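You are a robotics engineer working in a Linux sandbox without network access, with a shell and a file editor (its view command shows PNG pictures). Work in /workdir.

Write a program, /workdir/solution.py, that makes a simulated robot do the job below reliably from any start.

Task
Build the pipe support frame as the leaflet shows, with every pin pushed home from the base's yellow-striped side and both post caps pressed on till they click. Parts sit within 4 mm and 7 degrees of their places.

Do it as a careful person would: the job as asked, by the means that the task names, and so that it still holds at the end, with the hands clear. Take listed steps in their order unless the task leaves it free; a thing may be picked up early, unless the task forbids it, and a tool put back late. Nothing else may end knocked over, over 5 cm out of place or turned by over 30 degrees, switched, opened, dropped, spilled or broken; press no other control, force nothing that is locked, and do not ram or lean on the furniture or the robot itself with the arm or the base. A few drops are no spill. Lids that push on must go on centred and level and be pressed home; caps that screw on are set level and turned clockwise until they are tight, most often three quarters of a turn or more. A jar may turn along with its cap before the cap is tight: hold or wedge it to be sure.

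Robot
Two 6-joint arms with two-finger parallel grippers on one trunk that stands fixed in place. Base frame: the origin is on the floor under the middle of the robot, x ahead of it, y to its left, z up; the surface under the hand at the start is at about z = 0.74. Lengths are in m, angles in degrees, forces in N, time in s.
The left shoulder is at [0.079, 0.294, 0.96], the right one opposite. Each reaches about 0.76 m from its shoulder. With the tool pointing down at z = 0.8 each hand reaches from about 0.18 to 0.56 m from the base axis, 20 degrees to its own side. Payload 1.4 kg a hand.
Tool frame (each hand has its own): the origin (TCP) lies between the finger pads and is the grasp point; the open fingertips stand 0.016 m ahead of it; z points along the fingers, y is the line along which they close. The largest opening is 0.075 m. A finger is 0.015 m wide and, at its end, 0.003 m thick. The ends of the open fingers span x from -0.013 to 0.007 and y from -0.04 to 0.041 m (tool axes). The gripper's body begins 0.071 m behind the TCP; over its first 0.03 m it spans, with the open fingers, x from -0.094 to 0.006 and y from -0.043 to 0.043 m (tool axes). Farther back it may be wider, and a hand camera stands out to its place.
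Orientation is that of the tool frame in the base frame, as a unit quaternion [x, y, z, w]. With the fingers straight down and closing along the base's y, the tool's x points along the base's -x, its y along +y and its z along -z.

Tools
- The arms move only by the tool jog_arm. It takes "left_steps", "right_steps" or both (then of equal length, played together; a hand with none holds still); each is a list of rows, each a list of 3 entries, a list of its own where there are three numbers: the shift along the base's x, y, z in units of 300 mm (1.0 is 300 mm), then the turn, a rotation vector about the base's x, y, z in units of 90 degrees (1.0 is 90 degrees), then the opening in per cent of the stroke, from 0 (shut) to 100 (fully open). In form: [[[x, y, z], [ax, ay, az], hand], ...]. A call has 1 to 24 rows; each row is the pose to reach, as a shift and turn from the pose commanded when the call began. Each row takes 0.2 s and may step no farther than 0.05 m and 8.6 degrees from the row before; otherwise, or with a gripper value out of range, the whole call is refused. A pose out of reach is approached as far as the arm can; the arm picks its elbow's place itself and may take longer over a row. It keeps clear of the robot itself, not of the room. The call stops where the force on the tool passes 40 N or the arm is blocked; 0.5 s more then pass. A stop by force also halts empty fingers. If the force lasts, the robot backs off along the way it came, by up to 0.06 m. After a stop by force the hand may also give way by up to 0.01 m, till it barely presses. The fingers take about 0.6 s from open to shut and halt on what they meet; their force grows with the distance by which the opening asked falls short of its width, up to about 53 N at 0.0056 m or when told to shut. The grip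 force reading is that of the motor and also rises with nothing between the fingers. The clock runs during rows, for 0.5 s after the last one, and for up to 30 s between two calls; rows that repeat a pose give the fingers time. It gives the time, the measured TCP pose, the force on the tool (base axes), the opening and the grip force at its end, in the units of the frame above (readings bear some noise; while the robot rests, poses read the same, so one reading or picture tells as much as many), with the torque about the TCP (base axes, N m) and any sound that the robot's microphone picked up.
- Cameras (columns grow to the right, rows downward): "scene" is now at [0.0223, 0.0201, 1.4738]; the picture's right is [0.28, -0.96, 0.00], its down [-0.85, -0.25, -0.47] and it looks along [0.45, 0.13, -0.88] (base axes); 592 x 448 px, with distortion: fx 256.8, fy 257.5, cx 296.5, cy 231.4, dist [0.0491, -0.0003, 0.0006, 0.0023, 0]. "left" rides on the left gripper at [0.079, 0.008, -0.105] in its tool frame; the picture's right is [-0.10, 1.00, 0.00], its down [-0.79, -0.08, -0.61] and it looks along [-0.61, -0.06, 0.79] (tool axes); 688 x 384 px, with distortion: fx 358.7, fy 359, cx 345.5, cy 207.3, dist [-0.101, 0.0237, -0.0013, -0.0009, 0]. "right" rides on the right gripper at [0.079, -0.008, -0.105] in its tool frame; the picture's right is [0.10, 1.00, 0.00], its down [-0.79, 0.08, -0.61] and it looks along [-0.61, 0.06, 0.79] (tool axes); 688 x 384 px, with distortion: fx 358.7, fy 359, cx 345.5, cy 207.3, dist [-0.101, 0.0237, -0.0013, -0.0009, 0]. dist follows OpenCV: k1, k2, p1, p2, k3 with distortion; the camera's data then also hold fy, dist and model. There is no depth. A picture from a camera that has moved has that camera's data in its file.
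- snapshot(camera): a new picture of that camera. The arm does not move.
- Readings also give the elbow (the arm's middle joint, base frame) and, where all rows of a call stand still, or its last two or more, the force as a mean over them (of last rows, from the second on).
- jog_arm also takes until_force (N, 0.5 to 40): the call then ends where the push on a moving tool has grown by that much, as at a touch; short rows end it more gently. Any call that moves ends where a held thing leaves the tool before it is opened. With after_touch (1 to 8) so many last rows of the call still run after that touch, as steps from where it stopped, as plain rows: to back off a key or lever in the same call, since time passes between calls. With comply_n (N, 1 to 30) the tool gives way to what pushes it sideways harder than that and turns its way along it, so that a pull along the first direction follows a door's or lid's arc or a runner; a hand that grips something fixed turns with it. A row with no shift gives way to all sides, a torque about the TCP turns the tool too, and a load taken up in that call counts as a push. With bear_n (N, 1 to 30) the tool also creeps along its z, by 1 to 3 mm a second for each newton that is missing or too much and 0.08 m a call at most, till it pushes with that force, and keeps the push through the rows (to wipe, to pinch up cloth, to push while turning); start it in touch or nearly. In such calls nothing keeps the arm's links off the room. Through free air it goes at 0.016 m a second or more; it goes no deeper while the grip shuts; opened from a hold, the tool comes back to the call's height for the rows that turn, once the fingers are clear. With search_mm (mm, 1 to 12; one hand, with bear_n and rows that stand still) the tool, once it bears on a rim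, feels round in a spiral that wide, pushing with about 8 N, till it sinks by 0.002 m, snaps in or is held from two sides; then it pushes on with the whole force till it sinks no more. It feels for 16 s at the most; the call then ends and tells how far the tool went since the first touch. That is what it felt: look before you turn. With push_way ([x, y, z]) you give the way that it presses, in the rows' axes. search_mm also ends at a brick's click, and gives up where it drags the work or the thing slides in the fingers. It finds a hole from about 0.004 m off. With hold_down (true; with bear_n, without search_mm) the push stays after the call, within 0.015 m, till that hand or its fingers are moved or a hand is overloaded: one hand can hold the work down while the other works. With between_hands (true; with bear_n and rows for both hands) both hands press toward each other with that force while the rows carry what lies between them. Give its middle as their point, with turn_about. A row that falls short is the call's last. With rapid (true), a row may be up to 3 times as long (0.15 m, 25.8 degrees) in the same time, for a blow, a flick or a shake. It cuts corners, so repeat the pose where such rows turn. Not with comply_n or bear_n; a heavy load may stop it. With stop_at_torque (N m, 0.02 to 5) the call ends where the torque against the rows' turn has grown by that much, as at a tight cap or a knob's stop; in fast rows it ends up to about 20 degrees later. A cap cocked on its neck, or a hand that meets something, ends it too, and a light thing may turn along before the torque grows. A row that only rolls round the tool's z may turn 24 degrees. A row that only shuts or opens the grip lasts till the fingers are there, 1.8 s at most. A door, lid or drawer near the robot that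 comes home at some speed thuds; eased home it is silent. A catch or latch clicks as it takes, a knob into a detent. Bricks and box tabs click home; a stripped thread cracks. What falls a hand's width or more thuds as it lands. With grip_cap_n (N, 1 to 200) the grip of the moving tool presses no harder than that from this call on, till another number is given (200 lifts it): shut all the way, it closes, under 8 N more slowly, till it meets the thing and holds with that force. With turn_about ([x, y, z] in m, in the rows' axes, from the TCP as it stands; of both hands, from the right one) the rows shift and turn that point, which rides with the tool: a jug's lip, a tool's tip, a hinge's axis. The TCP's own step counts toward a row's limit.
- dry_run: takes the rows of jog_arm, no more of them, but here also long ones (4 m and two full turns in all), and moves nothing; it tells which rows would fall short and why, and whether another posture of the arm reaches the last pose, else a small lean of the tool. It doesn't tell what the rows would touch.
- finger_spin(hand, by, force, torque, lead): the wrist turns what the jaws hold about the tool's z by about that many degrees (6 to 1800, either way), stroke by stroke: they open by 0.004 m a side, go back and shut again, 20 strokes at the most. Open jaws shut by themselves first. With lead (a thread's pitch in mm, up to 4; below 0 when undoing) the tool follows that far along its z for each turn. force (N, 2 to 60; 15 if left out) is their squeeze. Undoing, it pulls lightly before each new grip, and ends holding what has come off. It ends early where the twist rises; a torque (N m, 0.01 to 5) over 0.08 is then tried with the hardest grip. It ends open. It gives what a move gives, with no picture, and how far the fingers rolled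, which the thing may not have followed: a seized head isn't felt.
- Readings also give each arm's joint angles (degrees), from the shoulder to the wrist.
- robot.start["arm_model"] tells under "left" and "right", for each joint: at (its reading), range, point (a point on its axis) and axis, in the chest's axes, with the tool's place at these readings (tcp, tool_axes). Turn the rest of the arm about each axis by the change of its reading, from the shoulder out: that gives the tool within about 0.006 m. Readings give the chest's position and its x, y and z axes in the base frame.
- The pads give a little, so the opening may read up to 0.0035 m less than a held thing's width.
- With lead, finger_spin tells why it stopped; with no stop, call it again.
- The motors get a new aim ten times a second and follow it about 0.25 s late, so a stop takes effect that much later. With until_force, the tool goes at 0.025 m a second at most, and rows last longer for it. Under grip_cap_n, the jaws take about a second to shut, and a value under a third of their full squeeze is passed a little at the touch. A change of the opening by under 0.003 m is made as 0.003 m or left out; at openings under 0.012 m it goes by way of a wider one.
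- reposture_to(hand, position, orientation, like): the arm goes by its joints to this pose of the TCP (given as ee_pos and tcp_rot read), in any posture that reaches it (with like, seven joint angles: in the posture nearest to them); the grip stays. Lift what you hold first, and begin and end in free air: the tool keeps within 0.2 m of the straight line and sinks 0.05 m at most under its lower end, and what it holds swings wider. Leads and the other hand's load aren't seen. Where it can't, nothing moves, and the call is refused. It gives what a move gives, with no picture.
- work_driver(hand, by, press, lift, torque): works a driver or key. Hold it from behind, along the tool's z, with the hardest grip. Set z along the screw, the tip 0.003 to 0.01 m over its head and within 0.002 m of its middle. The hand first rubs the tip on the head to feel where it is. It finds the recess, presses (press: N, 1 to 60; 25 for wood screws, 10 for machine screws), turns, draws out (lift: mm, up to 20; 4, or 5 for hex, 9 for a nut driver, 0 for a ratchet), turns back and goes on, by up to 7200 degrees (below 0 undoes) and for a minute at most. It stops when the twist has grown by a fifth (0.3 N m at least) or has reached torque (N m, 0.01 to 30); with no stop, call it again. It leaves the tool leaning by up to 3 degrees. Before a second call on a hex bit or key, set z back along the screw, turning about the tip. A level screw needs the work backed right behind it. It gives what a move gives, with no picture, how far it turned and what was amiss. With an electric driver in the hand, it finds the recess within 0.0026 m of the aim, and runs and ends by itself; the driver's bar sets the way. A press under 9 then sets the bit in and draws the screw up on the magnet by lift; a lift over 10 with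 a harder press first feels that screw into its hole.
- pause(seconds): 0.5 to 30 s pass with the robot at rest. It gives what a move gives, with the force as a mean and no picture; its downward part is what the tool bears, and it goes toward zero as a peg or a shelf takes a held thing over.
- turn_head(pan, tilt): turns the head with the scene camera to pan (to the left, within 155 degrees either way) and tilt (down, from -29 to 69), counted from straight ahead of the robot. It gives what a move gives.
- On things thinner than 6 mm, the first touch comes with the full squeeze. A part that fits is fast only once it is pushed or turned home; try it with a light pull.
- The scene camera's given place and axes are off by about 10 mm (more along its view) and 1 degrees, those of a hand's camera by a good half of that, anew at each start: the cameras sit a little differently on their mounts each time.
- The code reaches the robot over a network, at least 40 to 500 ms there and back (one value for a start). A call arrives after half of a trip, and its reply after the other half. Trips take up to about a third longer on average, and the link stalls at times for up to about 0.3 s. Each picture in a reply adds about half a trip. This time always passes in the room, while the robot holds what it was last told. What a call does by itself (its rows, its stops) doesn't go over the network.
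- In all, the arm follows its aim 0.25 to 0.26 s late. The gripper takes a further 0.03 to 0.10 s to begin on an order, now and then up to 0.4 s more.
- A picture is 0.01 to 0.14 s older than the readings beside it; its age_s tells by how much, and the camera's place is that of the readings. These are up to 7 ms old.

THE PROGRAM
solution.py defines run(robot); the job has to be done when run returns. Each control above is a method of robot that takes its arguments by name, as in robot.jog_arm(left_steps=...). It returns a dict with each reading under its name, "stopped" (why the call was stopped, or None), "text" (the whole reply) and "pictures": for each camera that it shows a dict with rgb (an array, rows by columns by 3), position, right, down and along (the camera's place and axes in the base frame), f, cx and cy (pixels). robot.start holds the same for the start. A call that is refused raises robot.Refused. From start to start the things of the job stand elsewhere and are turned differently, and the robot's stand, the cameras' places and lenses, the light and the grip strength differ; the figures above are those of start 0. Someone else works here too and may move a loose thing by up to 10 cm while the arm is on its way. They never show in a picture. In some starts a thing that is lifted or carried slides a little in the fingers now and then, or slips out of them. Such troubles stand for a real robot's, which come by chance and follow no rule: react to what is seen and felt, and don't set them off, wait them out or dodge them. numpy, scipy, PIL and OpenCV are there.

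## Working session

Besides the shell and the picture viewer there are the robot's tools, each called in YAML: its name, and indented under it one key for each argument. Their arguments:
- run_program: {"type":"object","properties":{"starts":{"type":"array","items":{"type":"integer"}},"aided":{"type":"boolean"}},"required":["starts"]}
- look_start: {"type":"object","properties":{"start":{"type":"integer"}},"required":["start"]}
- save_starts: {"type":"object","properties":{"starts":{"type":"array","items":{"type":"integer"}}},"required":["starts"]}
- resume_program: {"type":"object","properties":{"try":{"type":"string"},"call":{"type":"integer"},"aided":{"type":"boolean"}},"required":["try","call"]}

Start 0 reads:
time_s: 0.0
left_ee_pos: [0.3465, 0.1926, 0.9608]
left_tcp_rot: [0.001, 1.0, 0.001, 0.003]
left_wrist_force: [-1.1, 0.2, -1.2]
left_ft_torque: [-0.04, -0.01, 0.01]
left_width: 0.0749
left_gripper_force: 0.1
left_joint angles: [18.1, 16.3, 0.0, 90.2, 73.2, 90.2, 18.0]
left_elbow: [0.149, 0.2711, 1.2129]
right_ee_pos: [0.262, -0.0771, 0.9895]
right_tcp_rot: [-0.002, 1.0, -0.003, 0.0]
right_wrist_force: [-0.6, -0.7, -0.3]
right_ft_torque: [-0.02, -0.03, 0.0]
right_width: 0.0749
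right_gripper_force: 0.1
right_joint angles: [42.3, 13.4, 0.0, 87.4, 79.4, 90.3, 42.1]
right_elbow: [0.12, -0.2451, 1.2171]
chest position: [-0.0001, -0.0001, 0.9599]
chest axes: [[1.0, 0.0, 0.0], [0.0, 1.0, 0.0], [0.0, 0.0, 1.0]]
head pan, tilt: [16.4, 62.1]
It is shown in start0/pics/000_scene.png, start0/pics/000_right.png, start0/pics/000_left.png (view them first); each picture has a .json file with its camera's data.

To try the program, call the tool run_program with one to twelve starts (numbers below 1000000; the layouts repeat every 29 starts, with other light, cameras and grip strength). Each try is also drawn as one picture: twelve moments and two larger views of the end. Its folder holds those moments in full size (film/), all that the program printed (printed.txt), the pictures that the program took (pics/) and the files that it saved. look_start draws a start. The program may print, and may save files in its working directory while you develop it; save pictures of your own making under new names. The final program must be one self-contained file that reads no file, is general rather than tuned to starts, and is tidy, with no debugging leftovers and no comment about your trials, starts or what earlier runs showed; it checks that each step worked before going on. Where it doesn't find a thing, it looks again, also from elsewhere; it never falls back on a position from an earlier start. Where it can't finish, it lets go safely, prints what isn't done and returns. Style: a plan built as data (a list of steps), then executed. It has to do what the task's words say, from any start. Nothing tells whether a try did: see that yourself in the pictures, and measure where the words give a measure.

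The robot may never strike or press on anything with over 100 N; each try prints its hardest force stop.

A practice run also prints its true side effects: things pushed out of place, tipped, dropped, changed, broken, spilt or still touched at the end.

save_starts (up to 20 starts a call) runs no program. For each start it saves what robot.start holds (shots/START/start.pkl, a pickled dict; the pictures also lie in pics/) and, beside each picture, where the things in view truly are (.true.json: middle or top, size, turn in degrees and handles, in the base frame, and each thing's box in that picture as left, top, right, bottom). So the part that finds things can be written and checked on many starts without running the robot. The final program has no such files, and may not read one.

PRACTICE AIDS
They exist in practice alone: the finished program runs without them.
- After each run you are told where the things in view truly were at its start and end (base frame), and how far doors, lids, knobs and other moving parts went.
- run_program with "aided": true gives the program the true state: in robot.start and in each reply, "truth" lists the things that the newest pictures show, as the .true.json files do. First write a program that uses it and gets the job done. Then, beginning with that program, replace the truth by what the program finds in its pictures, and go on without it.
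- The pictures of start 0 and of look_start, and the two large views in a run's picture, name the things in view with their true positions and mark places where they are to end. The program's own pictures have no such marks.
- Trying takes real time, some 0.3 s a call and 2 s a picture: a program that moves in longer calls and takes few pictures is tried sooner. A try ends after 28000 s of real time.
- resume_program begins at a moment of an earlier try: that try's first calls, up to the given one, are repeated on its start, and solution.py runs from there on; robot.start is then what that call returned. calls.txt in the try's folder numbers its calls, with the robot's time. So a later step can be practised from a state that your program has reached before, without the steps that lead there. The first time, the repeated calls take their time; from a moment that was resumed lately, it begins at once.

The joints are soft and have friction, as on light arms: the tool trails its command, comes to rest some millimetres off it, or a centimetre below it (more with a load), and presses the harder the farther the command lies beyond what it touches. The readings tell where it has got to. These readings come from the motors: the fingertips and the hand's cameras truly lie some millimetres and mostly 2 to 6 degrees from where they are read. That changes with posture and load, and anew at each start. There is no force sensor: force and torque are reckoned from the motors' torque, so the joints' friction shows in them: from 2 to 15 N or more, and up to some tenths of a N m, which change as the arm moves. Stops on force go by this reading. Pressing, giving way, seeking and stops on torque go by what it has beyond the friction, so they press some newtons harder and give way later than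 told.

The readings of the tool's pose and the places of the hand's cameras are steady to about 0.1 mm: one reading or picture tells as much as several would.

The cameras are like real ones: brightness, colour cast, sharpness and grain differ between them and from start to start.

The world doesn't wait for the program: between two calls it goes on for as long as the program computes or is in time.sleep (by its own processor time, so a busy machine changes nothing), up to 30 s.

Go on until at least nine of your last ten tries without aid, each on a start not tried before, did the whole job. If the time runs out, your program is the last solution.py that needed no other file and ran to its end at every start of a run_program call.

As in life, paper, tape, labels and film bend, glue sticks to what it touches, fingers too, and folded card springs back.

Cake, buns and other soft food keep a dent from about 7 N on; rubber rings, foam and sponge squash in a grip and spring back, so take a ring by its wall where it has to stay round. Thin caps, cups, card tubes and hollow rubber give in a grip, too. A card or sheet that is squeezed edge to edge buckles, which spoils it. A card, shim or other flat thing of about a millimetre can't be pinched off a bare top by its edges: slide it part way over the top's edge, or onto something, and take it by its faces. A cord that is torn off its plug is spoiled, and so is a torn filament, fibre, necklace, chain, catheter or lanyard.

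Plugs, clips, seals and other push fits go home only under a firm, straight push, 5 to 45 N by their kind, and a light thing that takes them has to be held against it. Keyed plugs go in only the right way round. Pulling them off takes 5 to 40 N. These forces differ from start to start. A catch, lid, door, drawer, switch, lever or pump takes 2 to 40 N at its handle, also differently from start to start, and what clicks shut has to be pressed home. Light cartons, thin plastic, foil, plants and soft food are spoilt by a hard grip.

```bash
cd /workdir; ls -laR . | head -50; for f in start0/pics/*.json; do echo $f; cat $f; echo; done; nproc; free -g; python3 -V; pip list 2>/dev/null
```

```text
.:
total 16
drwxr-xr-x  4 agent agent 4096 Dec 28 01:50 .
drwxr-xr-x 22 root  root  4096 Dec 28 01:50 ..
drwxr-xr-x  2 agent agent 4096 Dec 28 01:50 pics
drwxr-xr-x  3 agent agent 4096 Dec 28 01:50 start0

./pics:
total 8
drwxr-xr-x 2 agent agent 4096 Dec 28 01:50 .
drwxr-xr-x 4 agent agent 4096 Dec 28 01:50 ..

./start0:
total 12
drwxr-xr-x 3 agent agent 4096 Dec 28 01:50 .
drwxr-xr-x 4 agent agent 4096 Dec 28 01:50 ..
drwxr-xr-x 2 agent agent 4096 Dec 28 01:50 pics

./start0/pics:
total 1152
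drwxr-xr-x 2 agent agent   4096 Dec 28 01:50 .
drwxr-xr-x 3 agent agent   4096 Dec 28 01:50 ..
-rw-r--r-- 1 agent agent    278 Jan  1  1970 000_left.json
-rw-r--r-- 1 agent agent 369128 Jan  1  1970 000_left.png
-rw-r--r-- 1 agent agent    277 Jan  1  1970 000_right.json
-rw-r--r-- 1 agent agent 409397 Jan  1  1970 000_right.png
-rw-r--r-- 1 agent agent    276 Jan  1  1970 000_scene.json
-rw-r--r-- 1 agent agent 373198 Jan  1  1970 000_scene.png
start0/pics/000_left.json
{"position": [0.2664, 0.2009, 1.0659], "right": [0.1011, 0.9949, 0.0034], "down": [0.7824, -0.0816, 0.6174], "along": [0.6145, -0.0597, -0.7867], "f": 358.7, "cx": 345.5, "cy": 207.3, "fy": 359.0, "dist": [-0.101, 0.0237, -0.0013, -0.0009, 0], "model": "radial", "age_s": 0.132}
start0/pics/000_right.json
{"position": [0.1832, -0.0848, 1.0929], "right": [-0.0997, 0.995, -0.0046], "down": [0.7866, 0.0816, 0.6121], "along": [0.6094, 0.0574, -0.7908], "f": 358.7, "cx": 345.5, "cy": 207.3, "fy": 359.0, "dist": [-0.101, 0.0237, -0.0013, -0.0009, 0], "model": "radial", "age_s": 0.12}
start0/pics/000_scene.json
{"position": [0.0223, 0.0201, 1.4738], "right": [0.2827, -0.9592, 0.0], "down": [-0.8477, -0.2499, -0.4678], "along": [0.4488, 0.1323, -0.8838], "f": 256.8, "cx": 296.5, "cy": 231.4, "fy": 257.5, "dist": [0.0491, -0.0003, 0.0006, 0.0023, 0], "model": "radial", "age_s": 0.118}
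2
               total        used        free      shared  buff/cache   available
Mem:               3           0           3           0           0           3
Swap:              0           0           0
Python 3.13.15
```

View /workdir/start0/pics/000_scene.png

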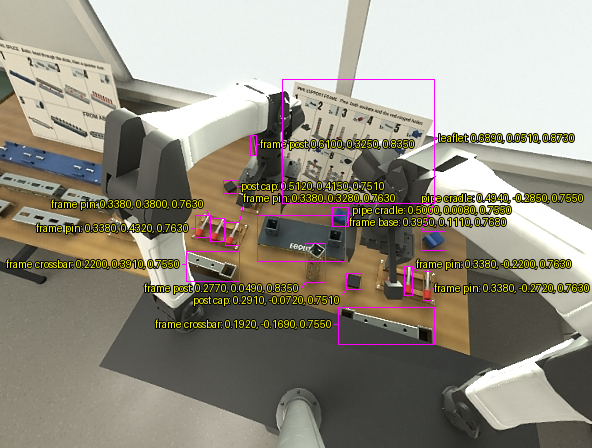

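View /workdir/start0/pics/000_right.png

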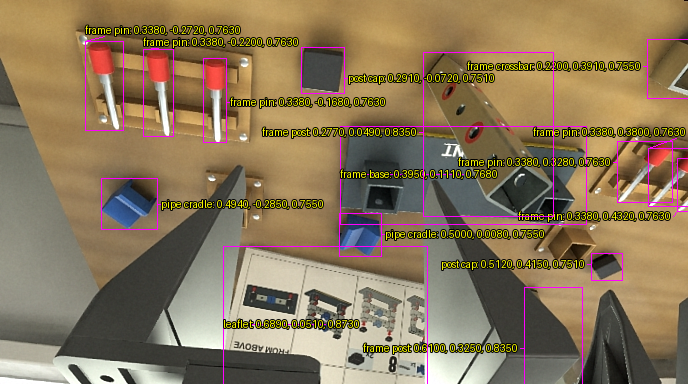

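View /workdir/start0/pics/000_left.png

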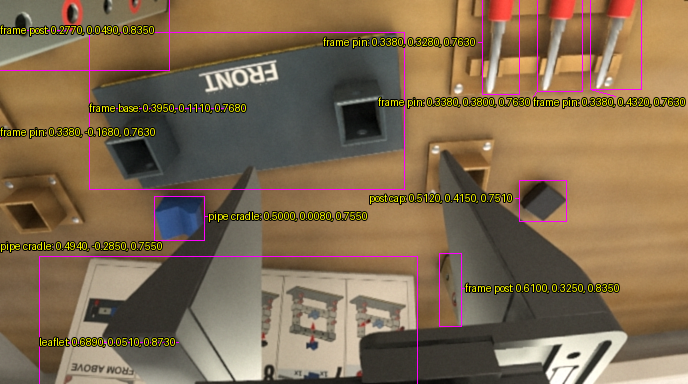

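save_starts:
  starts: [0,1,2,3,4,5,6,7,8,9,10,11,12,13,14,15,16,17,18,19]

```text
shots/0: start.pkl, pics/000_scene.true.json, pics/000_right.true.json, pics/000_left.true.json
shots/1: start.pkl, pics/000_scene.true.json, pics/000_right.true.json, pics/000_left.true.json
shots/2: start.pkl, pics/000_scene.true.json, pics/000_right.true.json, pics/000_left.true.json
shots/3: start.pkl, pics/000_scene.true.json, pics/000_right.true.json, pics/000_left.true.json
shots/4: start.pkl, pics/000_scene.true.json, pics/000_right.true.json, pics/000_left.true.json
shots/5: start.pkl, pics/000_scene.true.json, pics/000_right.true.json, pics/000_left.true.json
shots/6: start.pkl, pics/000_scene.true.json, pics/000_right.true.json, pics/000_left.true.json
shots/7: start.pkl, pics/000_scene.true.json, pics/000_right.true.json, pics/000_left.true.json
shots/8: start.pkl, pics/000_scene.true.json, pics/000_right.true.json, pics/000_left.true.json
shots/9: start.pkl, pics/000_scene.true.json, pics/000_right.true.json, pics/000_left.true.json
shots/10: start.pkl, pics/000_scene.true.json, pics/000_right.true.json, pics/000_left.true.json
shots/11: start.pkl, pics/000_scene.true.json, pics/000_right.true.json, pics/000_left.true.json
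shots/12: start.pkl, pics/000_scene.true.json, pics/000_right.true.json, pics/000_left.true.json
shots/13: start.pkl, pics/000_scene.true.json, pics/000_right.true.json, pics/000_left.true.json
shots/14: start.pkl, pics/000_scene.true.json, pics/000_right.true.json, pics/000_left.true.json
shots/15: start.pkl, pics/000_scene.true.json, pics/000_right.true.json, pics/000_left.true.json
shots/16: start.pkl, pics/000_scene.true.json, pics/000_right.true.json, pics/000_left.true.json
shots/17: start.pkl, pics/000_scene.true.json, pics/000_right.true.json, pics/000_left.true.json
shots/18: start.pkl, pics/000_scene.true.json, pics/000_right.true.json, pics/000_left.true.json
shots/19: start.pkl, pics/000_scene.true.json, pics/000_right.true.json, pics/000_left.true.json
```

look_start:
  start: 1

```text
time_s: 0.0
left_ee_pos: [0.2673, 0.0548, 0.9621]
left_tcp_rot: [0.002, 1.0, -0.003, -0.001]
left_wrist_force: [-1.3, 0.3, 0.7]
left_ft_torque: [0.04, 0.02, 0.0]
left_width: 0.075
left_gripper_force: 0.0
left_joint angles: [44.2, 17.3, 0.0, 88.7, 73.9, 89.7, 44.0]
left_elbow: [0.131, 0.231, 1.2119]
right_ee_pos: [0.3384, -0.2045, 0.9621]
right_tcp_rot: [-0.002, 1.0, 0.0, 0.002]
right_wrist_force: [0.1, -0.3, 0.0]
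right_ft_torque: [0.02, 0.02, -0.01]
right_width: 0.075
right_gripper_force: 0.1
right_joint angles: [16.6, 14.0, 0.0, 92.9, 72.9, 90.1, 16.4]
right_elbow: [0.1401, -0.2759, 1.2159]
chest position: [-0.0001, -0.0001, 0.9599]
chest axes: [[1.0, 0.0, 0.0], [0.0, 1.0, 0.0], [0.0, 0.0, 1.0]]
head pan, tilt: [-9.7, 59.0]
pictures: runs/002_start1/pics/000_scene.png, runs/002_start1/pics/000_right.png, runs/002_start1/pics/000_left.png
```

save_starts:
  starts: [20,21,22,23,24,25,26,27,28]

```text
shots/20: start.pkl, pics/000_scene.true.json, pics/000_right.true.json, pics/000_left.true.json
shots/21: start.pkl, pics/000_scene.true.json, pics/000_right.true.json, pics/000_left.true.json
shots/22: start.pkl, pics/000_scene.true.json, pics/000_right.true.json, pics/000_left.true.json
shots/23: start.pkl, pics/000_scene.true.json, pics/000_right.true.json, pics/000_left.true.json
shots/24: start.pkl, pics/000_scene.true.json, pics/000_right.true.json, pics/000_left.true.json
shots/25: start.pkl, pics/000_scene.true.json, pics/000_right.true.json, pics/000_left.true.json
shots/26: start.pkl, pics/000_scene.true.json, pics/000_right.true.json, pics/000_left.true.json
shots/27: start.pkl, pics/000_scene.true.json, pics/000_right.true.json, pics/000_left.true.json
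shots/28: start.pkl, pics/000_scene.true.json, pics/000_right.true.json, pics/000_left.true.json
```

```bash
cd /workdir; ls -R shots/0 runs; cat shots/0/pics/000_scene.true.json; python3 -c "
import pickle
d=pickle.load(open('shots/0/start.pkl','rb'))
for k,v in d.items():
    if k=='pictures':
        for c,p in v.items(): print(c,{a:(b if a!='rgb' else b.shape) for a,b in p.items()})
    else: print(k,repr(v))
"; python3 -c "
import numpy,scipy,cv2,PIL;print(numpy.__version__,scipy.__version__,cv2.__version__,PIL.__version__)"; python3 -c "import matplotlib"; which gcc cc
```

```text
runs:
002_start1

runs/002_start1:
pics

runs/002_start1/pics:
000_left.json
000_left.png
000_right.json
000_right.png
000_scene.json
000_scene.png

shots/0:
pics
start.pkl

shots/0/pics:
000_left.json
000_left.png
000_left.true.json
000_right.json
000_right.png
000_right.true.json
000_scene.json
000_scene.png
000_scene.true.json
{"time_s": 0.0, "things": [{"name": "frame base", "centre": [0.395, 0.111, 0.768], "size": [0.28, 0.11, 0.057], "yaw": -85.0, "tilt": 0, "foot_top_z": [0.74, 0.797], "box": [257, 215, 345, 261]}, {"name": "frame post", "centre": [0.61, 0.325, 0.835], "size": [0.03, 0.03, 0.19], "yaw": -10.0, "tilt": 0, "foot_top_z": [0.74, 0.93], "box": [250, 135, 256, 155]}, {"name": "frame pin", "centre": [0.338, 0.432, 0.763], "size": [0.018, 0.018, 0.084], "yaw": -90.0, "tilt": 90, "foot_top_z": [0.754, 0.772], "box": [195, 215, 210, 237]}, {"name": "frame pin", "centre": [0.338, 0.38, 0.763], "size": [0.018, 0.018, 0.084], "yaw": -90.0, "tilt": 90, "foot_top_z": [0.754, 0.772], "box": [210, 218, 224, 241]}, {"name": "frame pin", "centre": [0.338, 0.328, 0.763], "size": [0.018, 0.018, 0.084], "yaw": -90.0, "tilt": 90, "foot_top_z": [0.754, 0.772], "box": [225, 222, 239, 245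]}, {"name": "frame crossbar", "centre": [0.22, 0.391, 0.755], "size": [0.24, 0.04, 0.03], "yaw": -92.0, "tilt": 0, "foot_top_z": [0.74, 0.77], "box": [186, 251, 239, 281]}, {"name": "pipe cradle", "centre": [0.5, 0.008, 0.755], "size": [0.044, 0.039, 0.03], "yaw": -98.0, "tilt": 0, "foot_top_z": [0.74, 0.77], "box": [332, 207, 348, 226]}, {"name": "frame post", "centre": [0.277, 0.049, 0.835], "size": [0.03, 0.03, 0.19], "yaw": -22.0, "tilt": 0, "foot_top_z": [0.74, 0.93], "box": [305, 243, 325, 282]}, {"name": "frame pin", "centre": [0.338, -0.168, 0.763], "size": [0.018, 0.018, 0.084], "yaw": -90.0, "tilt": 90, "foot_top_z": [0.754, 0.772]}, {"name": "frame pin", "centre": [0.338, -0.22, 0.763], "size": [0.018, 0.018, 0.084], "yaw": -90.0, "tilt": 90, "foot_top_z": [0.754, 0.772], "box": [404, 266, 412, 295]}, {"name": "frame pin", "centre": [0.338, -0.272, 0.763], "size": [0.018, 0.018, 0.084], "yaw": -90.0, "tilt": 90, "foot_top_z": [0.754, 0.772], "box": [423, 271, 431, 300]}, {"name": "frame crossbar", "centre": [0.192, -0.169, 0.755], "size": [0.24, 0.04, 0.03], "yaw": -87.0, "tilt": 0, "foot_top_z": [0.74, 0.77], "box": [338, 307, 434, 344]}, {"name": "pipe cradle", "centre": [0.494, -0.285, 0.755], "size": [0.044, 0.039, 0.03], "yaw": 135.0, "tilt": 0, "foot_top_z": [0.74, 0.77], "box": [421, 231, 445, 250]}, {"name": "post cap", "centre": [0.512, 0.415, 0.751], "size": [0.036, 0.036, 0.023], "yaw": 144.0, "tilt": 0, "foot_top_z": [0.74, 0.763], "box": [223, 180, 237, 193]}, {"name": "post cap", "centre": [0.291, -0.072, 0.751], "size": [0.036, 0.036, 0.023], "yaw": 92.0, "tilt": 0, "foot_top_z": [0.74, 0.763], "box": [346, 273, 361, 289]}, {"name": "leaflet", "centre": [0.689, 0.051, 0.873], "size": [0.42, 0.193, 0.265], "yaw": -99.0, "tilt": 0, "foot_top_z":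 [0.74, 1.005], "box": [282, 79, 434, 203]}]}stopped None
text 'time_s: 0.0\nleft_ee_pos: [0.3465, 0.1926, 0.9608]\nleft_tcp_rot: [0.001, 1.0, 0.001, 0.003]\nleft_wrist_force: [-1.1, 0.2, -1.2]\nleft_ft_torque: [-0.04, -0.01, 0.01]\nleft_width: 0.0749\nleft_gripper_force: 0.1\nleft_joint angles: [18.1, 16.3, 0.0, 90.2, 73.2, 90.2, 18.0]\nleft_elbow: [0.149, 0.2711, 1.2129]\nright_ee_pos: [0.262, -0.0771, 0.9895]\nright_tcp_rot: [-0.002, 1.0, -0.003, 0.0]\nright_wrist_force: [-0.6, -0.7, -0.3]\nright_ft_torque: [-0.02, -0.03, 0.0]\nright_width: 0.0749\nright_gripper_force: 0.1\nright_joint angles: [42.3, 13.4, 0.0, 87.4, 79.4, 90.3, 42.1]\nright_elbow: [0.12, -0.2451, 1.2171]\nchest position: [-0.0001, -0.0001, 0.9599]\nchest axes: [[1.0, 0.0, 0.0], [0.0, 1.0, 0.0], [0.0, 0.0, 1.0]]\nhead pan, tilt: [16.4, 62.1]'
time_s 0.0
left_ee_pos [0.3465, 0.1926, 0.9608]
left_tcp_rot [0.001, 1.0, 0.001, 0.003]
left_wrist_force [-1.1, 0.2, -1.2]
left_ft_torque [-0.04, -0.01, 0.01]
left_width 0.0749
left_gripper_force 0.1
left_joint angles [18.1, 16.3, 0.0, 90.2, 73.2, 90.2, 18.0]
left_elbow [0.149, 0.2711, 1.2129]
right_ee_pos [0.262, -0.0771, 0.9895]
right_tcp_rot [-0.002, 1.0, -0.003, 0.0]
right_wrist_force [-0.6, -0.7, -0.3]
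right_ft_torque [-0.02, -0.03, 0.0]
right_width 0.0749
right_gripper_force 0.1
right_joint angles [42.3, 13.4, 0.0, 87.4, 79.4, 90.3, 42.1]
right_elbow [0.12, -0.2451, 1.2171]
chest position [-0.0001, -0.0001, 0.9599]
chest axes [[1.0, 0.0, 0.0], [0.0, 1.0, 0.0], [0.0, 0.0, 1.0]]
head pan, tilt [16.4, 62.1]
scene {'position': array([0.0223, 0.0201, 1.4738]), 'right': array([ 0.2827, -0.9592,  0.    ]), 'down': array([-0.8477, -0.2499, -0.4678]), 'along': array([ 0.4488,  0.1323, -0.8838]), 'f': 256.8, 'cx': 296.5, 'cy': 231.4, 'fy': 257.5, 'dist': array([ 0.0491, -0.0003,  0.0006,  0.0023,  0.    ]), 'model': 'radial', 'age_s': 0.118, 'rgb': (448, 592, 3)}
right {'position': array([ 0.1832, -0.0848,  1.0929]), 'right': array([-0.0997,  0.995 , -0.0046]), 'down': array([0.7866, 0.0816, 0.6121]), 'along': array([ 0.6094,  0.0574, -0.7908]), 'f': 358.7, 'cx': 345.5, 'cy': 207.3, 'fy': 359.0, 'dist': array([-0.101 ,  0.0237, -0.0013, -0.0009,  0.    ]), 'model': 'radial', 'age_s': 0.12, 'rgb': (384, 688, 3)}
left {'position': array([0.2664, 0.2009, 1.0659]), 'right': array([0.1011, 0.9949, 0.0034]), 'down': array([ 0.7824, -0.0816,  0.6174]), 'along': array([ 0.6145, -0.0597, -0.7867]), 'f': 358.7, 'cx': 345.5, 'cy': 207.3, 'fy': 359.0, 'dist': array([-0.101 ,  0.0237, -0.0013, -0.0009,  0.    ]), 'model': 'radial', 'age_s': 0.132, 'rgb': (384, 688, 3)}
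arm_model {'left': {'at': [18.12, 16.3, 0.0, 90.15, 73.17, 90.18, 18.0], 'range': [[-148.0, 173.0], [-88.0, 118.0], [0.0, 0.0], [2.0, 175.0], [-88.0, 88.0], [2.0, 178.0], [-118.0, 118.0]], 'point': [[0.06, 0.3, -0.0409], [0.079, 0.2938, 0.0], [0.079, 0.2938, 0.0], [0.1494, 0.2707, 0.2534], [0.3889, 0.1923, 0.2415], [0.4269, 0.1799, 0.1678], [0.3896, 0.1922, 0.1322]], 'axis': [[0.0, 0.0, -1.0], [0.3111, 0.9504, 0.0], [0.0, 0.0, 0.0], [0.3111, 0.9504, 0.0], [0.3111, 0.9504, 0.0], [0.9504, -0.311, 0.0066], [-0.0072, -0.0009, 1.0]], 'slides': [False, False, False, False, False, False, False], 'tcp': [0.3466, 0.1925, 0.0009], 'tool_axes': [[-1.0, 0.0022, -0.0072], [0.0022, 1.0, 0.001], [0.0072, 0.0009, -1.0]]}, 'right': {'at': [42.3, 13.41, 0.0, 87.41, 79.42, 90.28, 42.1], 'range': [[-148.0, 173.0], [-88.0, 118.0], [0.0, 0.0], [2.0, 175.0], [-88.0, 88.0], [2.0, 178.0], [-118.0, 118.0]], 'point': [[0.06, -0.3, -0.0409], [0.0748, -0.2865, 0.0], [0.0748, -0.2865, 0.0], [0.1201, -0.2453, 0.2568], [0.3064, -0.0758, 0.2698], [0.3354, -0.0494, 0.1956], [0.3062, -0.0762, 0.1605]], 'axis': [[0.0, 0.0, 1.0], [-0.673, 0.7397, 0.0], [0.0, 0.0, 0.0], [-0.673, 0.7397, 0.0], [-0.673, 0.7397, 0.0], [-0.7397, -0.673, 0.0041], [0.0002, -0.0063, -1.0]], 'slides': [False, False, False, False, False, False, False], 'tcp': [0.2622, -0.0772, 0.0294], 'tool_axes': [[-1.0, -0.0035, -0.0002], [-0.0035, 1.0, -0.0063], [0.0002, -0.0063, -1.0]]}}
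2.3.5 1.16.1 4.12.0 12.3.0Traceback (most recent call last):
  File "<string>", line 1, in <module>
    import matplotlib
ModuleNotFoundError: No module named 'matplotlib'
which: no gcc in (/usr/local/sbin:/usr/local/bin:/usr/sbin:/usr/bin:/sbin:/bin)
which: no cc in (/usr/local/sbin:/usr/local/bin:/usr/sbin:/usr/bin:/sbin:/bin)
```

```bash
cd /workdir; mkdir -p tools view; cat > tools/mont.py <<'E'
import sys, cv2, numpy as np
def mont(files, out, cols=2, scale=1.0):
    ims=[cv2.imread(f) if isinstance(f,str) else f for f in files]
    ims=[cv2.resize(i,None,fx=scale,fy=scale,interpolation=cv2.INTER_CUBIC if scale>1 else cv2.INTER_AREA) for i in ims]
    h=max(i.shape[0] for i in ims); w=max(i.shape[1] for i in ims)
    rows=(len(ims)+cols-1)//cols
    M=np.zeros((rows*h,cols*w,3),np.uint8)
    for k,i in enumerate(ims):
        r,c=divmod(k,cols); M[r*h:r*h+i.shape[0],c*w:c*w+i.shape[1]]=i
        if isinstance(files[k],str): cv2.putText(M,'/'.join(files[k].split('/')[-3:])[-34:],(c*w+3,r*h+12),0,0.4,(0,255,255),1)
    cv2.imwrite(out,M)
if __name__=='__main__':
    mont(sys.argv[4:],sys.argv[1],int(sys.argv[2]),float(sys.argv[3]))
E
python3 tools/mont.py view/a.png 3 1 shots/{1,2,3,4,5,6}/pics/000_scene.png
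python3 - <<'E'
import json,glob
for s in range(29):
    T={}
    for c in ['scene','left','right']:
        for t in json.load(open(f'/workdir/shots/{s}/pics/000_{c}.true.json'))['things']:
            T[(t['name'],tuple(t['centre']))]=t
    print('---',s,len(T))
    for nm in ['frame base','frame post','frame crossbar','pipe cradle','post cap','frame pin','leaflet']:
        L=[t for k,t in sorted(T.items()) if k[0]==nm]
        print('  ',nm[-8:],' '.join(f"({t['centre'][0]:.3f},{t['centre'][1]:.3f},{t['yaw']:.0f})" for t in L), L[0]['size'] if s<4 or nm in ('frame base',) else '', L[0]['foot_top_z'] if nm=='frame base' else '') if (s<8 or nm in('frame base',)) else None
    oth=set(k[0] for k in T)-set(['frame base','frame post','frame crossbar','pipe cradle','post cap','frame pin','leaflet'])
    if oth: print(oth)
E
```

```text
--- 0 16
   ame base (0.395,0.111,-85) [0.28, 0.11, 0.057] [0.74, 0.797]
   ame post (0.277,0.049,-22) (0.610,0.325,-10) [0.03, 0.03, 0.19] 
   crossbar (0.192,-0.169,-87) (0.220,0.391,-92) [0.24, 0.04, 0.03] 
   e cradle (0.494,-0.285,135) (0.500,0.008,-98) [0.044, 0.039, 0.03] 
   post cap (0.291,-0.072,92) (0.512,0.415,144) [0.036, 0.036, 0.023] 
   rame pin (0.338,-0.272,-90) (0.338,-0.220,-90) (0.338,-0.168,-90) (0.338,0.328,-90) (0.338,0.380,-90) (0.338,0.432,-90) [0.018, 0.018, 0.084] 
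   leaflet (0.689,0.051,-99) [0.42, 0.193, 0.265] 
--- 1 15
   ame base (0.417,-0.109,-158) [0.28, 0.11, 0.057] [0.74, 0.797]
   ame post (0.427,0.079,35) (0.614,-0.356,147) [0.03, 0.03, 0.19] 
   crossbar (0.272,-0.376,-90) (0.282,0.240,-98) [0.24, 0.04, 0.03] 
   e cradle (0.538,-0.418,120) (0.539,0.371,-119) [0.044, 0.039, 0.03] 
   post cap (0.332,0.037,132) (0.610,-0.420,115) [0.036, 0.036, 0.023] 
   rame pin (0.388,-0.422,-90) (0.388,-0.370,-90) (0.388,-0.318,-90) (0.388,0.178,-90) (0.388,0.230,-90) (0.388,0.282,-90) [0.018, 0.018, 0.084] Traceback (most recent call last):
  File "<stdin>", line 10, in <module>
IndexError: list index out of range
```

View /workdir/view/a.png

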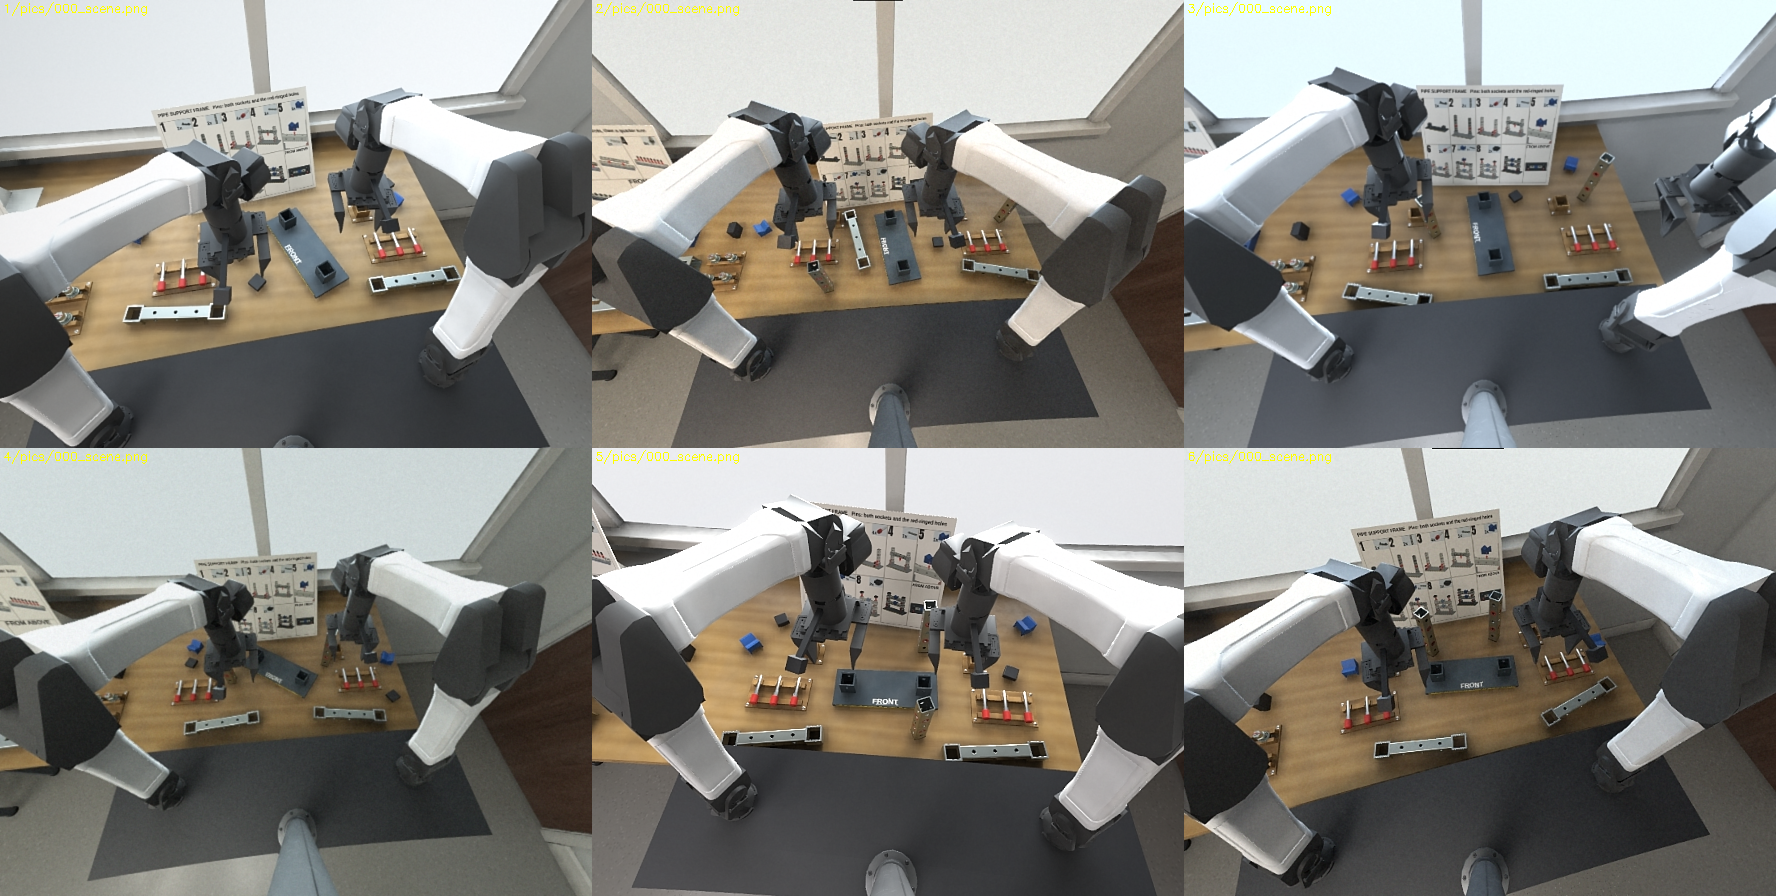

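```bash
cd /workdir; cat > tools/lay.py <<'E'
import json,glob,sys
def truth(s):
    T={}
    for c in ['scene','left','right']:
        for t in json.load(open(f'/workdir/shots/{s}/pics/000_{c}.true.json'))['things']:
            T[(t['name'],tuple(t['centre']))]=t
    return T
if __name__=='__main__':
  for s in range(29):
    T=truth(s)
    out=f'{s:2d} '
    for nm in ['frame base','frame post','frame crossbar','pipe cradle','post cap','leaflet']:
        L=[t for k,t in sorted(T.items()) if k[0]==nm]
        out+=' '+nm.split()[-1][:4]+' '+''.join(f"({t['centre'][0]:.2f},{t['centre'][1]:.2f},{t['yaw']:.0f})" for t in L)
    P=[t for k,t in sorted(T.items()) if k[0]=='frame pin']
    out+=f" pins x{set(t['centre'][0] for t in P)} y{[t['centre'][1] for t in P]} z{set(t['centre'][2] for t in P)} {set(t['yaw'] for t in P)}"
    print(out)
    oth=set(k[0] for k in T)-set(['frame base','frame post','frame crossbar','pipe cradle','post cap','frame pin','leaflet'])
    if oth: print(oth)
    if s==0: S={}
    for k,t in T.items(): S.setdefault(k[0],set()).add((tuple(t['size']),t['tilt'],tuple(t['foot_top_z'])))
  for k in S: print(k,S[k])
E
python3 tools/lay.py
```

```text
 0  base (0.40,0.11,-85) post (0.28,0.05,-22)(0.61,0.33,-10) cros (0.19,-0.17,-87)(0.22,0.39,-92) crad (0.49,-0.28,135)(0.50,0.01,-98) cap (0.29,-0.07,92)(0.51,0.41,144) leaf (0.69,0.05,-99) pins x{0.338} y[-0.272, -0.22, -0.168, 0.328, 0.38, 0.432] z{0.763} {-90.0}
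 1  base (0.42,-0.11,-158) post (0.43,0.08,35)(0.61,-0.36,147) cros (0.27,-0.38,-90)(0.28,0.24,-98) crad (0.54,-0.42,120)(0.54,0.37,-119) cap (0.33,0.04,132)(0.61,-0.42,115) leaf  pins x{0.388} y[-0.422, -0.37, -0.318, 0.178, 0.23, 0.282] z{0.763} {-90.0}
 2  base (0.40,-0.06,-172) post (0.26,0.17,101)(0.48,-0.46,26) cros (0.28,-0.39,-103)(0.43,0.08,-167) crad (0.50,0.42,-54)(0.68,-0.27,26) cap (0.40,-0.21,180)(0.58,0.27,-116) leaf  pins x{0.388} y[-0.422, -0.37, -0.318, 0.178, 0.23, 0.282] z{0.763} {-90.0}
{'lock bolt'}
 3  base (0.40,-0.06,-177) post (0.41,0.11,-54)(0.50,-0.39,-138) cros (0.21,-0.32,-90)(0.21,0.24,-104) crad (0.56,0.39,43)(0.63,-0.38,155) cap (0.51,-0.16,118)(0.60,0.21,120) leaf  pins x{0.338} y[-0.422, -0.37, -0.318, 0.178, 0.23, 0.282] z{0.763} {-90.0}
{'lock bolt'}
 4  base (0.45,0.02,-125) post (0.43,0.20,171)(0.47,-0.16,65) cros (0.25,-0.20,-97)(0.26,0.22,-85) crad (0.47,-0.40,-113)(0.59,0.35,-30) cap (0.31,-0.37,-152)(0.51,0.36,-25) leaf (0.70,0.07,-88) pins x{0.388} y[-0.322, -0.27, -0.218, 0.278, 0.33, 0.382] z{0.763} {-90.0}
 5  base (0.37,0.04,-88) post (0.25,-0.05,22)(0.51,-0.06,-84) cros (0.21,0.31,-82)(0.21,-0.23,-84) crad (0.48,0.44,-131)(0.60,-0.36,-59) cap (0.44,-0.30,160)(0.58,0.38,32) leaf (0.69,0.11,-96) pins x{0.338} y[-0.322, -0.27, -0.218, 0.278, 0.33, 0.382] z{0.763} {-90.0}
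 6  base (0.43,-0.08,-99) post (0.55,0.02,37)(0.55,-0.19,140) cros (0.25,0.10,-99)(0.26,-0.36,-74) crad (0.44,-0.49,2)(0.54,0.28,2) cap (0.61,-0.36,-89)(0.61,0.16,178) leaf  pins x{0.388} y[-0.422, -0.37, -0.318, 0.178, 0.23, 0.282] z{0.763} {-90.0}
 7  base (0.50,0.01,134) post (0.52,0.47,145)(0.58,-0.34,106) cros (0.29,0.29,-92)(0.41,-0.18,179) crad (0.54,-0.43,56)(0.62,0.38,131) cap (0.41,0.43,152)(0.59,-0.18,-49) leaf  pins x{0.438} y[-0.372, -0.32, -0.268, 0.228, 0.28, 0.332] z{0.763} {-90.0}
 8  base (0.36,-0.01,-107) post (0.58,-0.38,105)(0.63,0.23,-159) cros (0.22,-0.31,-79)(0.22,0.29,-79) crad (0.43,0.47,-161)(0.48,-0.42,-145) cap (0.32,0.40,-83)(0.46,-0.34,93) leaf (0.63,-0.12,-89) pins x{0.338} y[-0.372, -0.32, -0.268, 0.228, 0.28, 0.332] z{0.763} {-90.0}
 9  base (0.35,0.08,-15) post (0.43,0.42,-177)(0.64,-0.37,165) cros (0.21,-0.26,-84)(0.23,0.31,-90) crad (0.45,-0.30,18)(0.49,0.43,-114) cap (0.31,-0.07,-167)(0.54,0.25,113) leaf (0.64,-0.01,-87) pins x{0.338} y[-0.322, -0.27, -0.218, 0.278, 0.33, 0.382] z{0.763} {-90.0}
10  base (0.39,-0.07,31) post (0.36,-0.25,-86)(0.63,0.18,-11) cros (0.24,-0.38,-87)(0.28,0.23,-94) crad (0.35,-0.48,-135)(0.59,0.33,13) cap (0.59,0.42,-31)(0.62,-0.47,-134) leaf  pins x{0.388} y[-0.422, -0.37, -0.318, 0.178, 0.23, 0.282] z{0.763} {-90.0}
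{'lock bolt'}
11  base (0.51,0.09,88) post (0.49,-0.09,81)(0.65,0.33,115) cros (0.29,-0.18,-100)(0.29,0.31,-91) crad (0.53,0.36,103)(0.68,-0.33,97) cap (0.32,0.49,106)(0.43,-0.13,171) leaf (0.71,-0.00,-89) pins x{0.388} y[-0.322, -0.27, -0.218, 0.278, 0.33, 0.382] z{0.763} {-90.0}
12  base (0.40,0.00,102) post (0.43,0.39,-130)(0.52,-0.01,98) cros (0.22,-0.32,-86)(0.24,0.23,-80) crad (0.52,0.30,40)(0.62,-0.21,-18) cap (0.52,0.17,61)(0.59,-0.35,-52) leaf (0.68,0.05,-95) pins x{0.338} y[-0.372, -0.32, -0.268, 0.228, 0.28, 0.332] z{0.763} {-90.0}
13  base (0.44,0.10,-94) post (0.55,-0.30,-105)(0.55,0.20,-130) cros (0.27,-0.23,-96)(0.28,0.33,-85) crad (0.59,0.47,144)(0.63,-0.29,135) cap (0.35,0.55,169)(0.53,-0.07,-96) leaf  pins x{0.388} y[-0.272, -0.22, -0.168, 0.328, 0.38, 0.432] z{0.763} {-90.0}
14  base (0.57,-0.05,-98) post (0.41,-0.11,67)(0.67,0.25,-106) cros (0.34,0.11,-96)(0.38,-0.38,-81) crad (0.38,0.36,-9)(0.43,-0.22,-168) cap (0.57,0.21,-150)(0.58,-0.24,59) leaf  pins x{0.488} y[-0.422, -0.37, -0.318, 0.178, 0.23, 0.282] z{0.763} {-90.0}
{'lock bolt'}
15  base (0.38,-0.11,-92) post (0.38,0.31,61)(0.63,-0.36,179) cros (0.21,0.25,-79)(0.23,-0.25,-88) crad (0.23,-0.49,-105)(0.63,0.23,138) cap (0.48,-0.48,150)(0.59,0.36,-99) leaf  pins x{0.306, 0.338} y[0.282, -0.422, -0.37, -0.318, 0.178, 0.23] z{0.758, 0.763} {-93.0, -90.0}
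{'lock bolt'}
16  base (0.46,-0.01,88) post (0.35,0.06,-59)(0.63,-0.36,-45) cros (0.24,0.25,-89)(0.34,-0.14,79) crad (0.59,-0.42,-66)(0.63,0.26,-107) cap (0.49,-0.39,-140)(0.55,0.33,132) leaf (0.69,-0.10,-86) pins x{0.388} y[-0.422, -0.37, -0.318, 0.178, 0.23, 0.282] z{0.763} {-90.0}
17  base (0.48,0.08,-86) post (0.38,0.12,-180)(0.59,-0.20,46) cros (0.21,0.41,-91)(0.23,-0.18,-84) crad (0.23,-0.34,11)(0.49,0.44,40) cap (0.27,0.00,-116)(0.54,0.52,-169) leaf (0.68,0.13,-97) pins x{0.338} y[-0.272, -0.22, -0.168, 0.328, 0.38, 0.432] z{0.763} {-90.0}
18  base (0.57,-0.01,-92) post (0.42,-0.15,77)(0.70,0.30,107) cros (0.33,0.34,86)(0.34,-0.27,-94) crad (0.41,0.05,-148)(0.63,-0.35,-81) cap (0.43,0.42,-108)(0.70,-0.34,-6) leaf  pins x{0.438} y[-0.372, -0.32, -0.268, 0.228, 0.28, 0.332] z{0.763} {-90.0}
19  base (0.44,0.02,-89) post (0.32,-0.10,124)(0.53,0.14,-18) cros (0.25,0.23,-89)(0.27,-0.27,-79) crad (0.32,0.11,180)(0.47,-0.35,77) cap (0.36,0.21,-127)(0.59,-0.34,14) leaf (0.73,0.14,-88) pins x{0.388} y[-0.322, -0.27, -0.218, 0.278, 0.33, 0.382] z{0.763} {-90.0}
20  base (0.37,-0.03,-100) post (0.22,-0.14,23)(0.51,0.33,-128) cros (0.22,-0.32,-93)(0.24,0.22,-94) crad (0.43,0.17,-123)(0.51,-0.15,-62) cap (0.32,-0.46,129)(0.49,0.08,9) leaf (0.67,0.00,-87) pins x{0.338} y[-0.372, -0.32, -0.268, 0.228, 0.28, 0.332] z{0.763} {-90.0}
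21  base (0.41,0.09,-91) post (0.28,0.04,-105)(0.41,0.51,-59) cros (0.29,-0.24,-84)(0.29,0.39,-88) crad (0.54,0.21,-40)(0.55,0.02,173) cap (0.52,-0.34,50)(0.57,0.48,7) leaf (0.74,0.13,-85) pins x{0.388} y[-0.272, -0.22, -0.168, 0.328, 0.38, 0.432] z{0.763} {-90.0}
22  base (0.45,-0.04,104) post (0.49,0.36,61)(0.63,-0.39,115) cros (0.24,0.18,-93)(0.29,-0.31,-80) crad (0.35,0.15,58)(0.48,-0.35,79) cap (0.46,0.16,82)(0.58,-0.17,86) leaf (0.73,-0.09,-95) pins x{0.388} y[-0.372, -0.32, -0.268, 0.228, 0.28, 0.332] z{0.763} {-90.0}
23  base (0.37,0.01,-104) post (0.51,-0.07,56)(0.57,-0.39,146) cros (0.21,-0.24,-93)(0.22,0.16,-96) crad (0.48,0.35,40)(0.58,-0.31,-123) cap (0.38,-0.20,-83)(0.60,0.39,-36) leaf (0.67,0.03,-85) pins x{0.338} y[-0.372, -0.32, -0.268, 0.228, 0.28, 0.332] z{0.763} {-90.0}
24  base (0.36,-0.08,-179) post (0.39,-0.19,-19)(0.59,0.34,-33) cros (0.22,0.19,-107)(0.22,-0.31,-94) crad (0.33,-0.18,-2)(0.40,0.05,-165) cap (0.36,0.14,177)(0.55,-0.43,173) leaf (0.64,-0.03,-95) pins x{0.338} y[-0.372, -0.32, -0.268, 0.228, 0.28, 0.332] z{0.763} {-90.0}
25  base (0.41,-0.01,-98) post (0.30,0.06,137)(0.59,0.27,-175) cros (0.20,0.28,-99)(0.23,-0.30,94) crad (0.23,0.10,-54)(0.42,-0.42,97) cap (0.34,-0.20,-72)(0.57,0.33,-1) leaf (0.64,-0.10,-88) pins x{0.338} y[-0.372, -0.32, -0.268, 0.228, 0.28, 0.332] z{0.763} {-90.0}
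26  base (0.38,0.03,-86) post (0.61,0.33,-19)(0.65,-0.23,-3) cros (0.28,-0.28,-100)(0.28,0.32,-93) crad (0.63,-0.29,176)(0.67,0.33,-91) cap (0.55,-0.34,34)(0.57,0.01,1) leaf  pins x{0.388} y[-0.322, -0.27, -0.218, 0.278, 0.33, 0.382] z{0.763} {-90.0}
27  base (0.53,0.06,-77) post (0.40,0.07,-45)(0.52,0.42,-166) cros (0.31,0.36,-99)(0.34,-0.20,82) crad (0.47,0.25,108)(0.60,-0.31,-48) cap (0.42,-0.33,-86)(0.65,0.44,-125) leaf  pins x{0.438} y[-0.272, -0.22, -0.168, 0.328, 0.38, 0.432] z{0.763} {-90.0}
{'lock bolt'}
28  base (0.45,-0.05,-87) post (0.34,-0.18,-74)(0.53,0.38,81) cros (0.20,-0.32,-96)(0.22,0.15,-83) crad (0.20,0.39,143)(0.33,-0.06,-5) cap (0.35,0.46,-109)(0.50,-0.33,-3) leaf (0.67,0.09,-84) pins x{0.338} y[-0.372, -0.32, -0.268, 0.228, 0.28, 0.332] z{0.763} {-90.0}
frame base {((0.28, 0.11, 0.057), 0, (0.74, 0.797))}
frame post {((0.03, 0.03, 0.19), 90, (0.746, 0.776)), ((0.03, 0.03, 0.19), 0, (0.74, 0.93)), ((0.03, 0.03, 0.19), 59, (0.738, 0.861))}
frame pin {((0.018, 0.018, 0.084), 90, (0.754, 0.772)), ((0.018, 0.018, 0.084), 75, (0.737, 0.78))}
frame crossbar {((0.24, 0.04, 0.03), 0, (0.74, 0.77))}
pipe cradle {((0.044, 0.039, 0.03), 0, (0.74, 0.77))}
post cap {((0.036, 0.036, 0.023), 0, (0.74, 0.763))}
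leaflet {((0.42, 0.193, 0.265), 0, (0.74, 1.005))}
lock bolt {((0.028, 0.028, 0.045), 0, (0.75, 0.795))}
```

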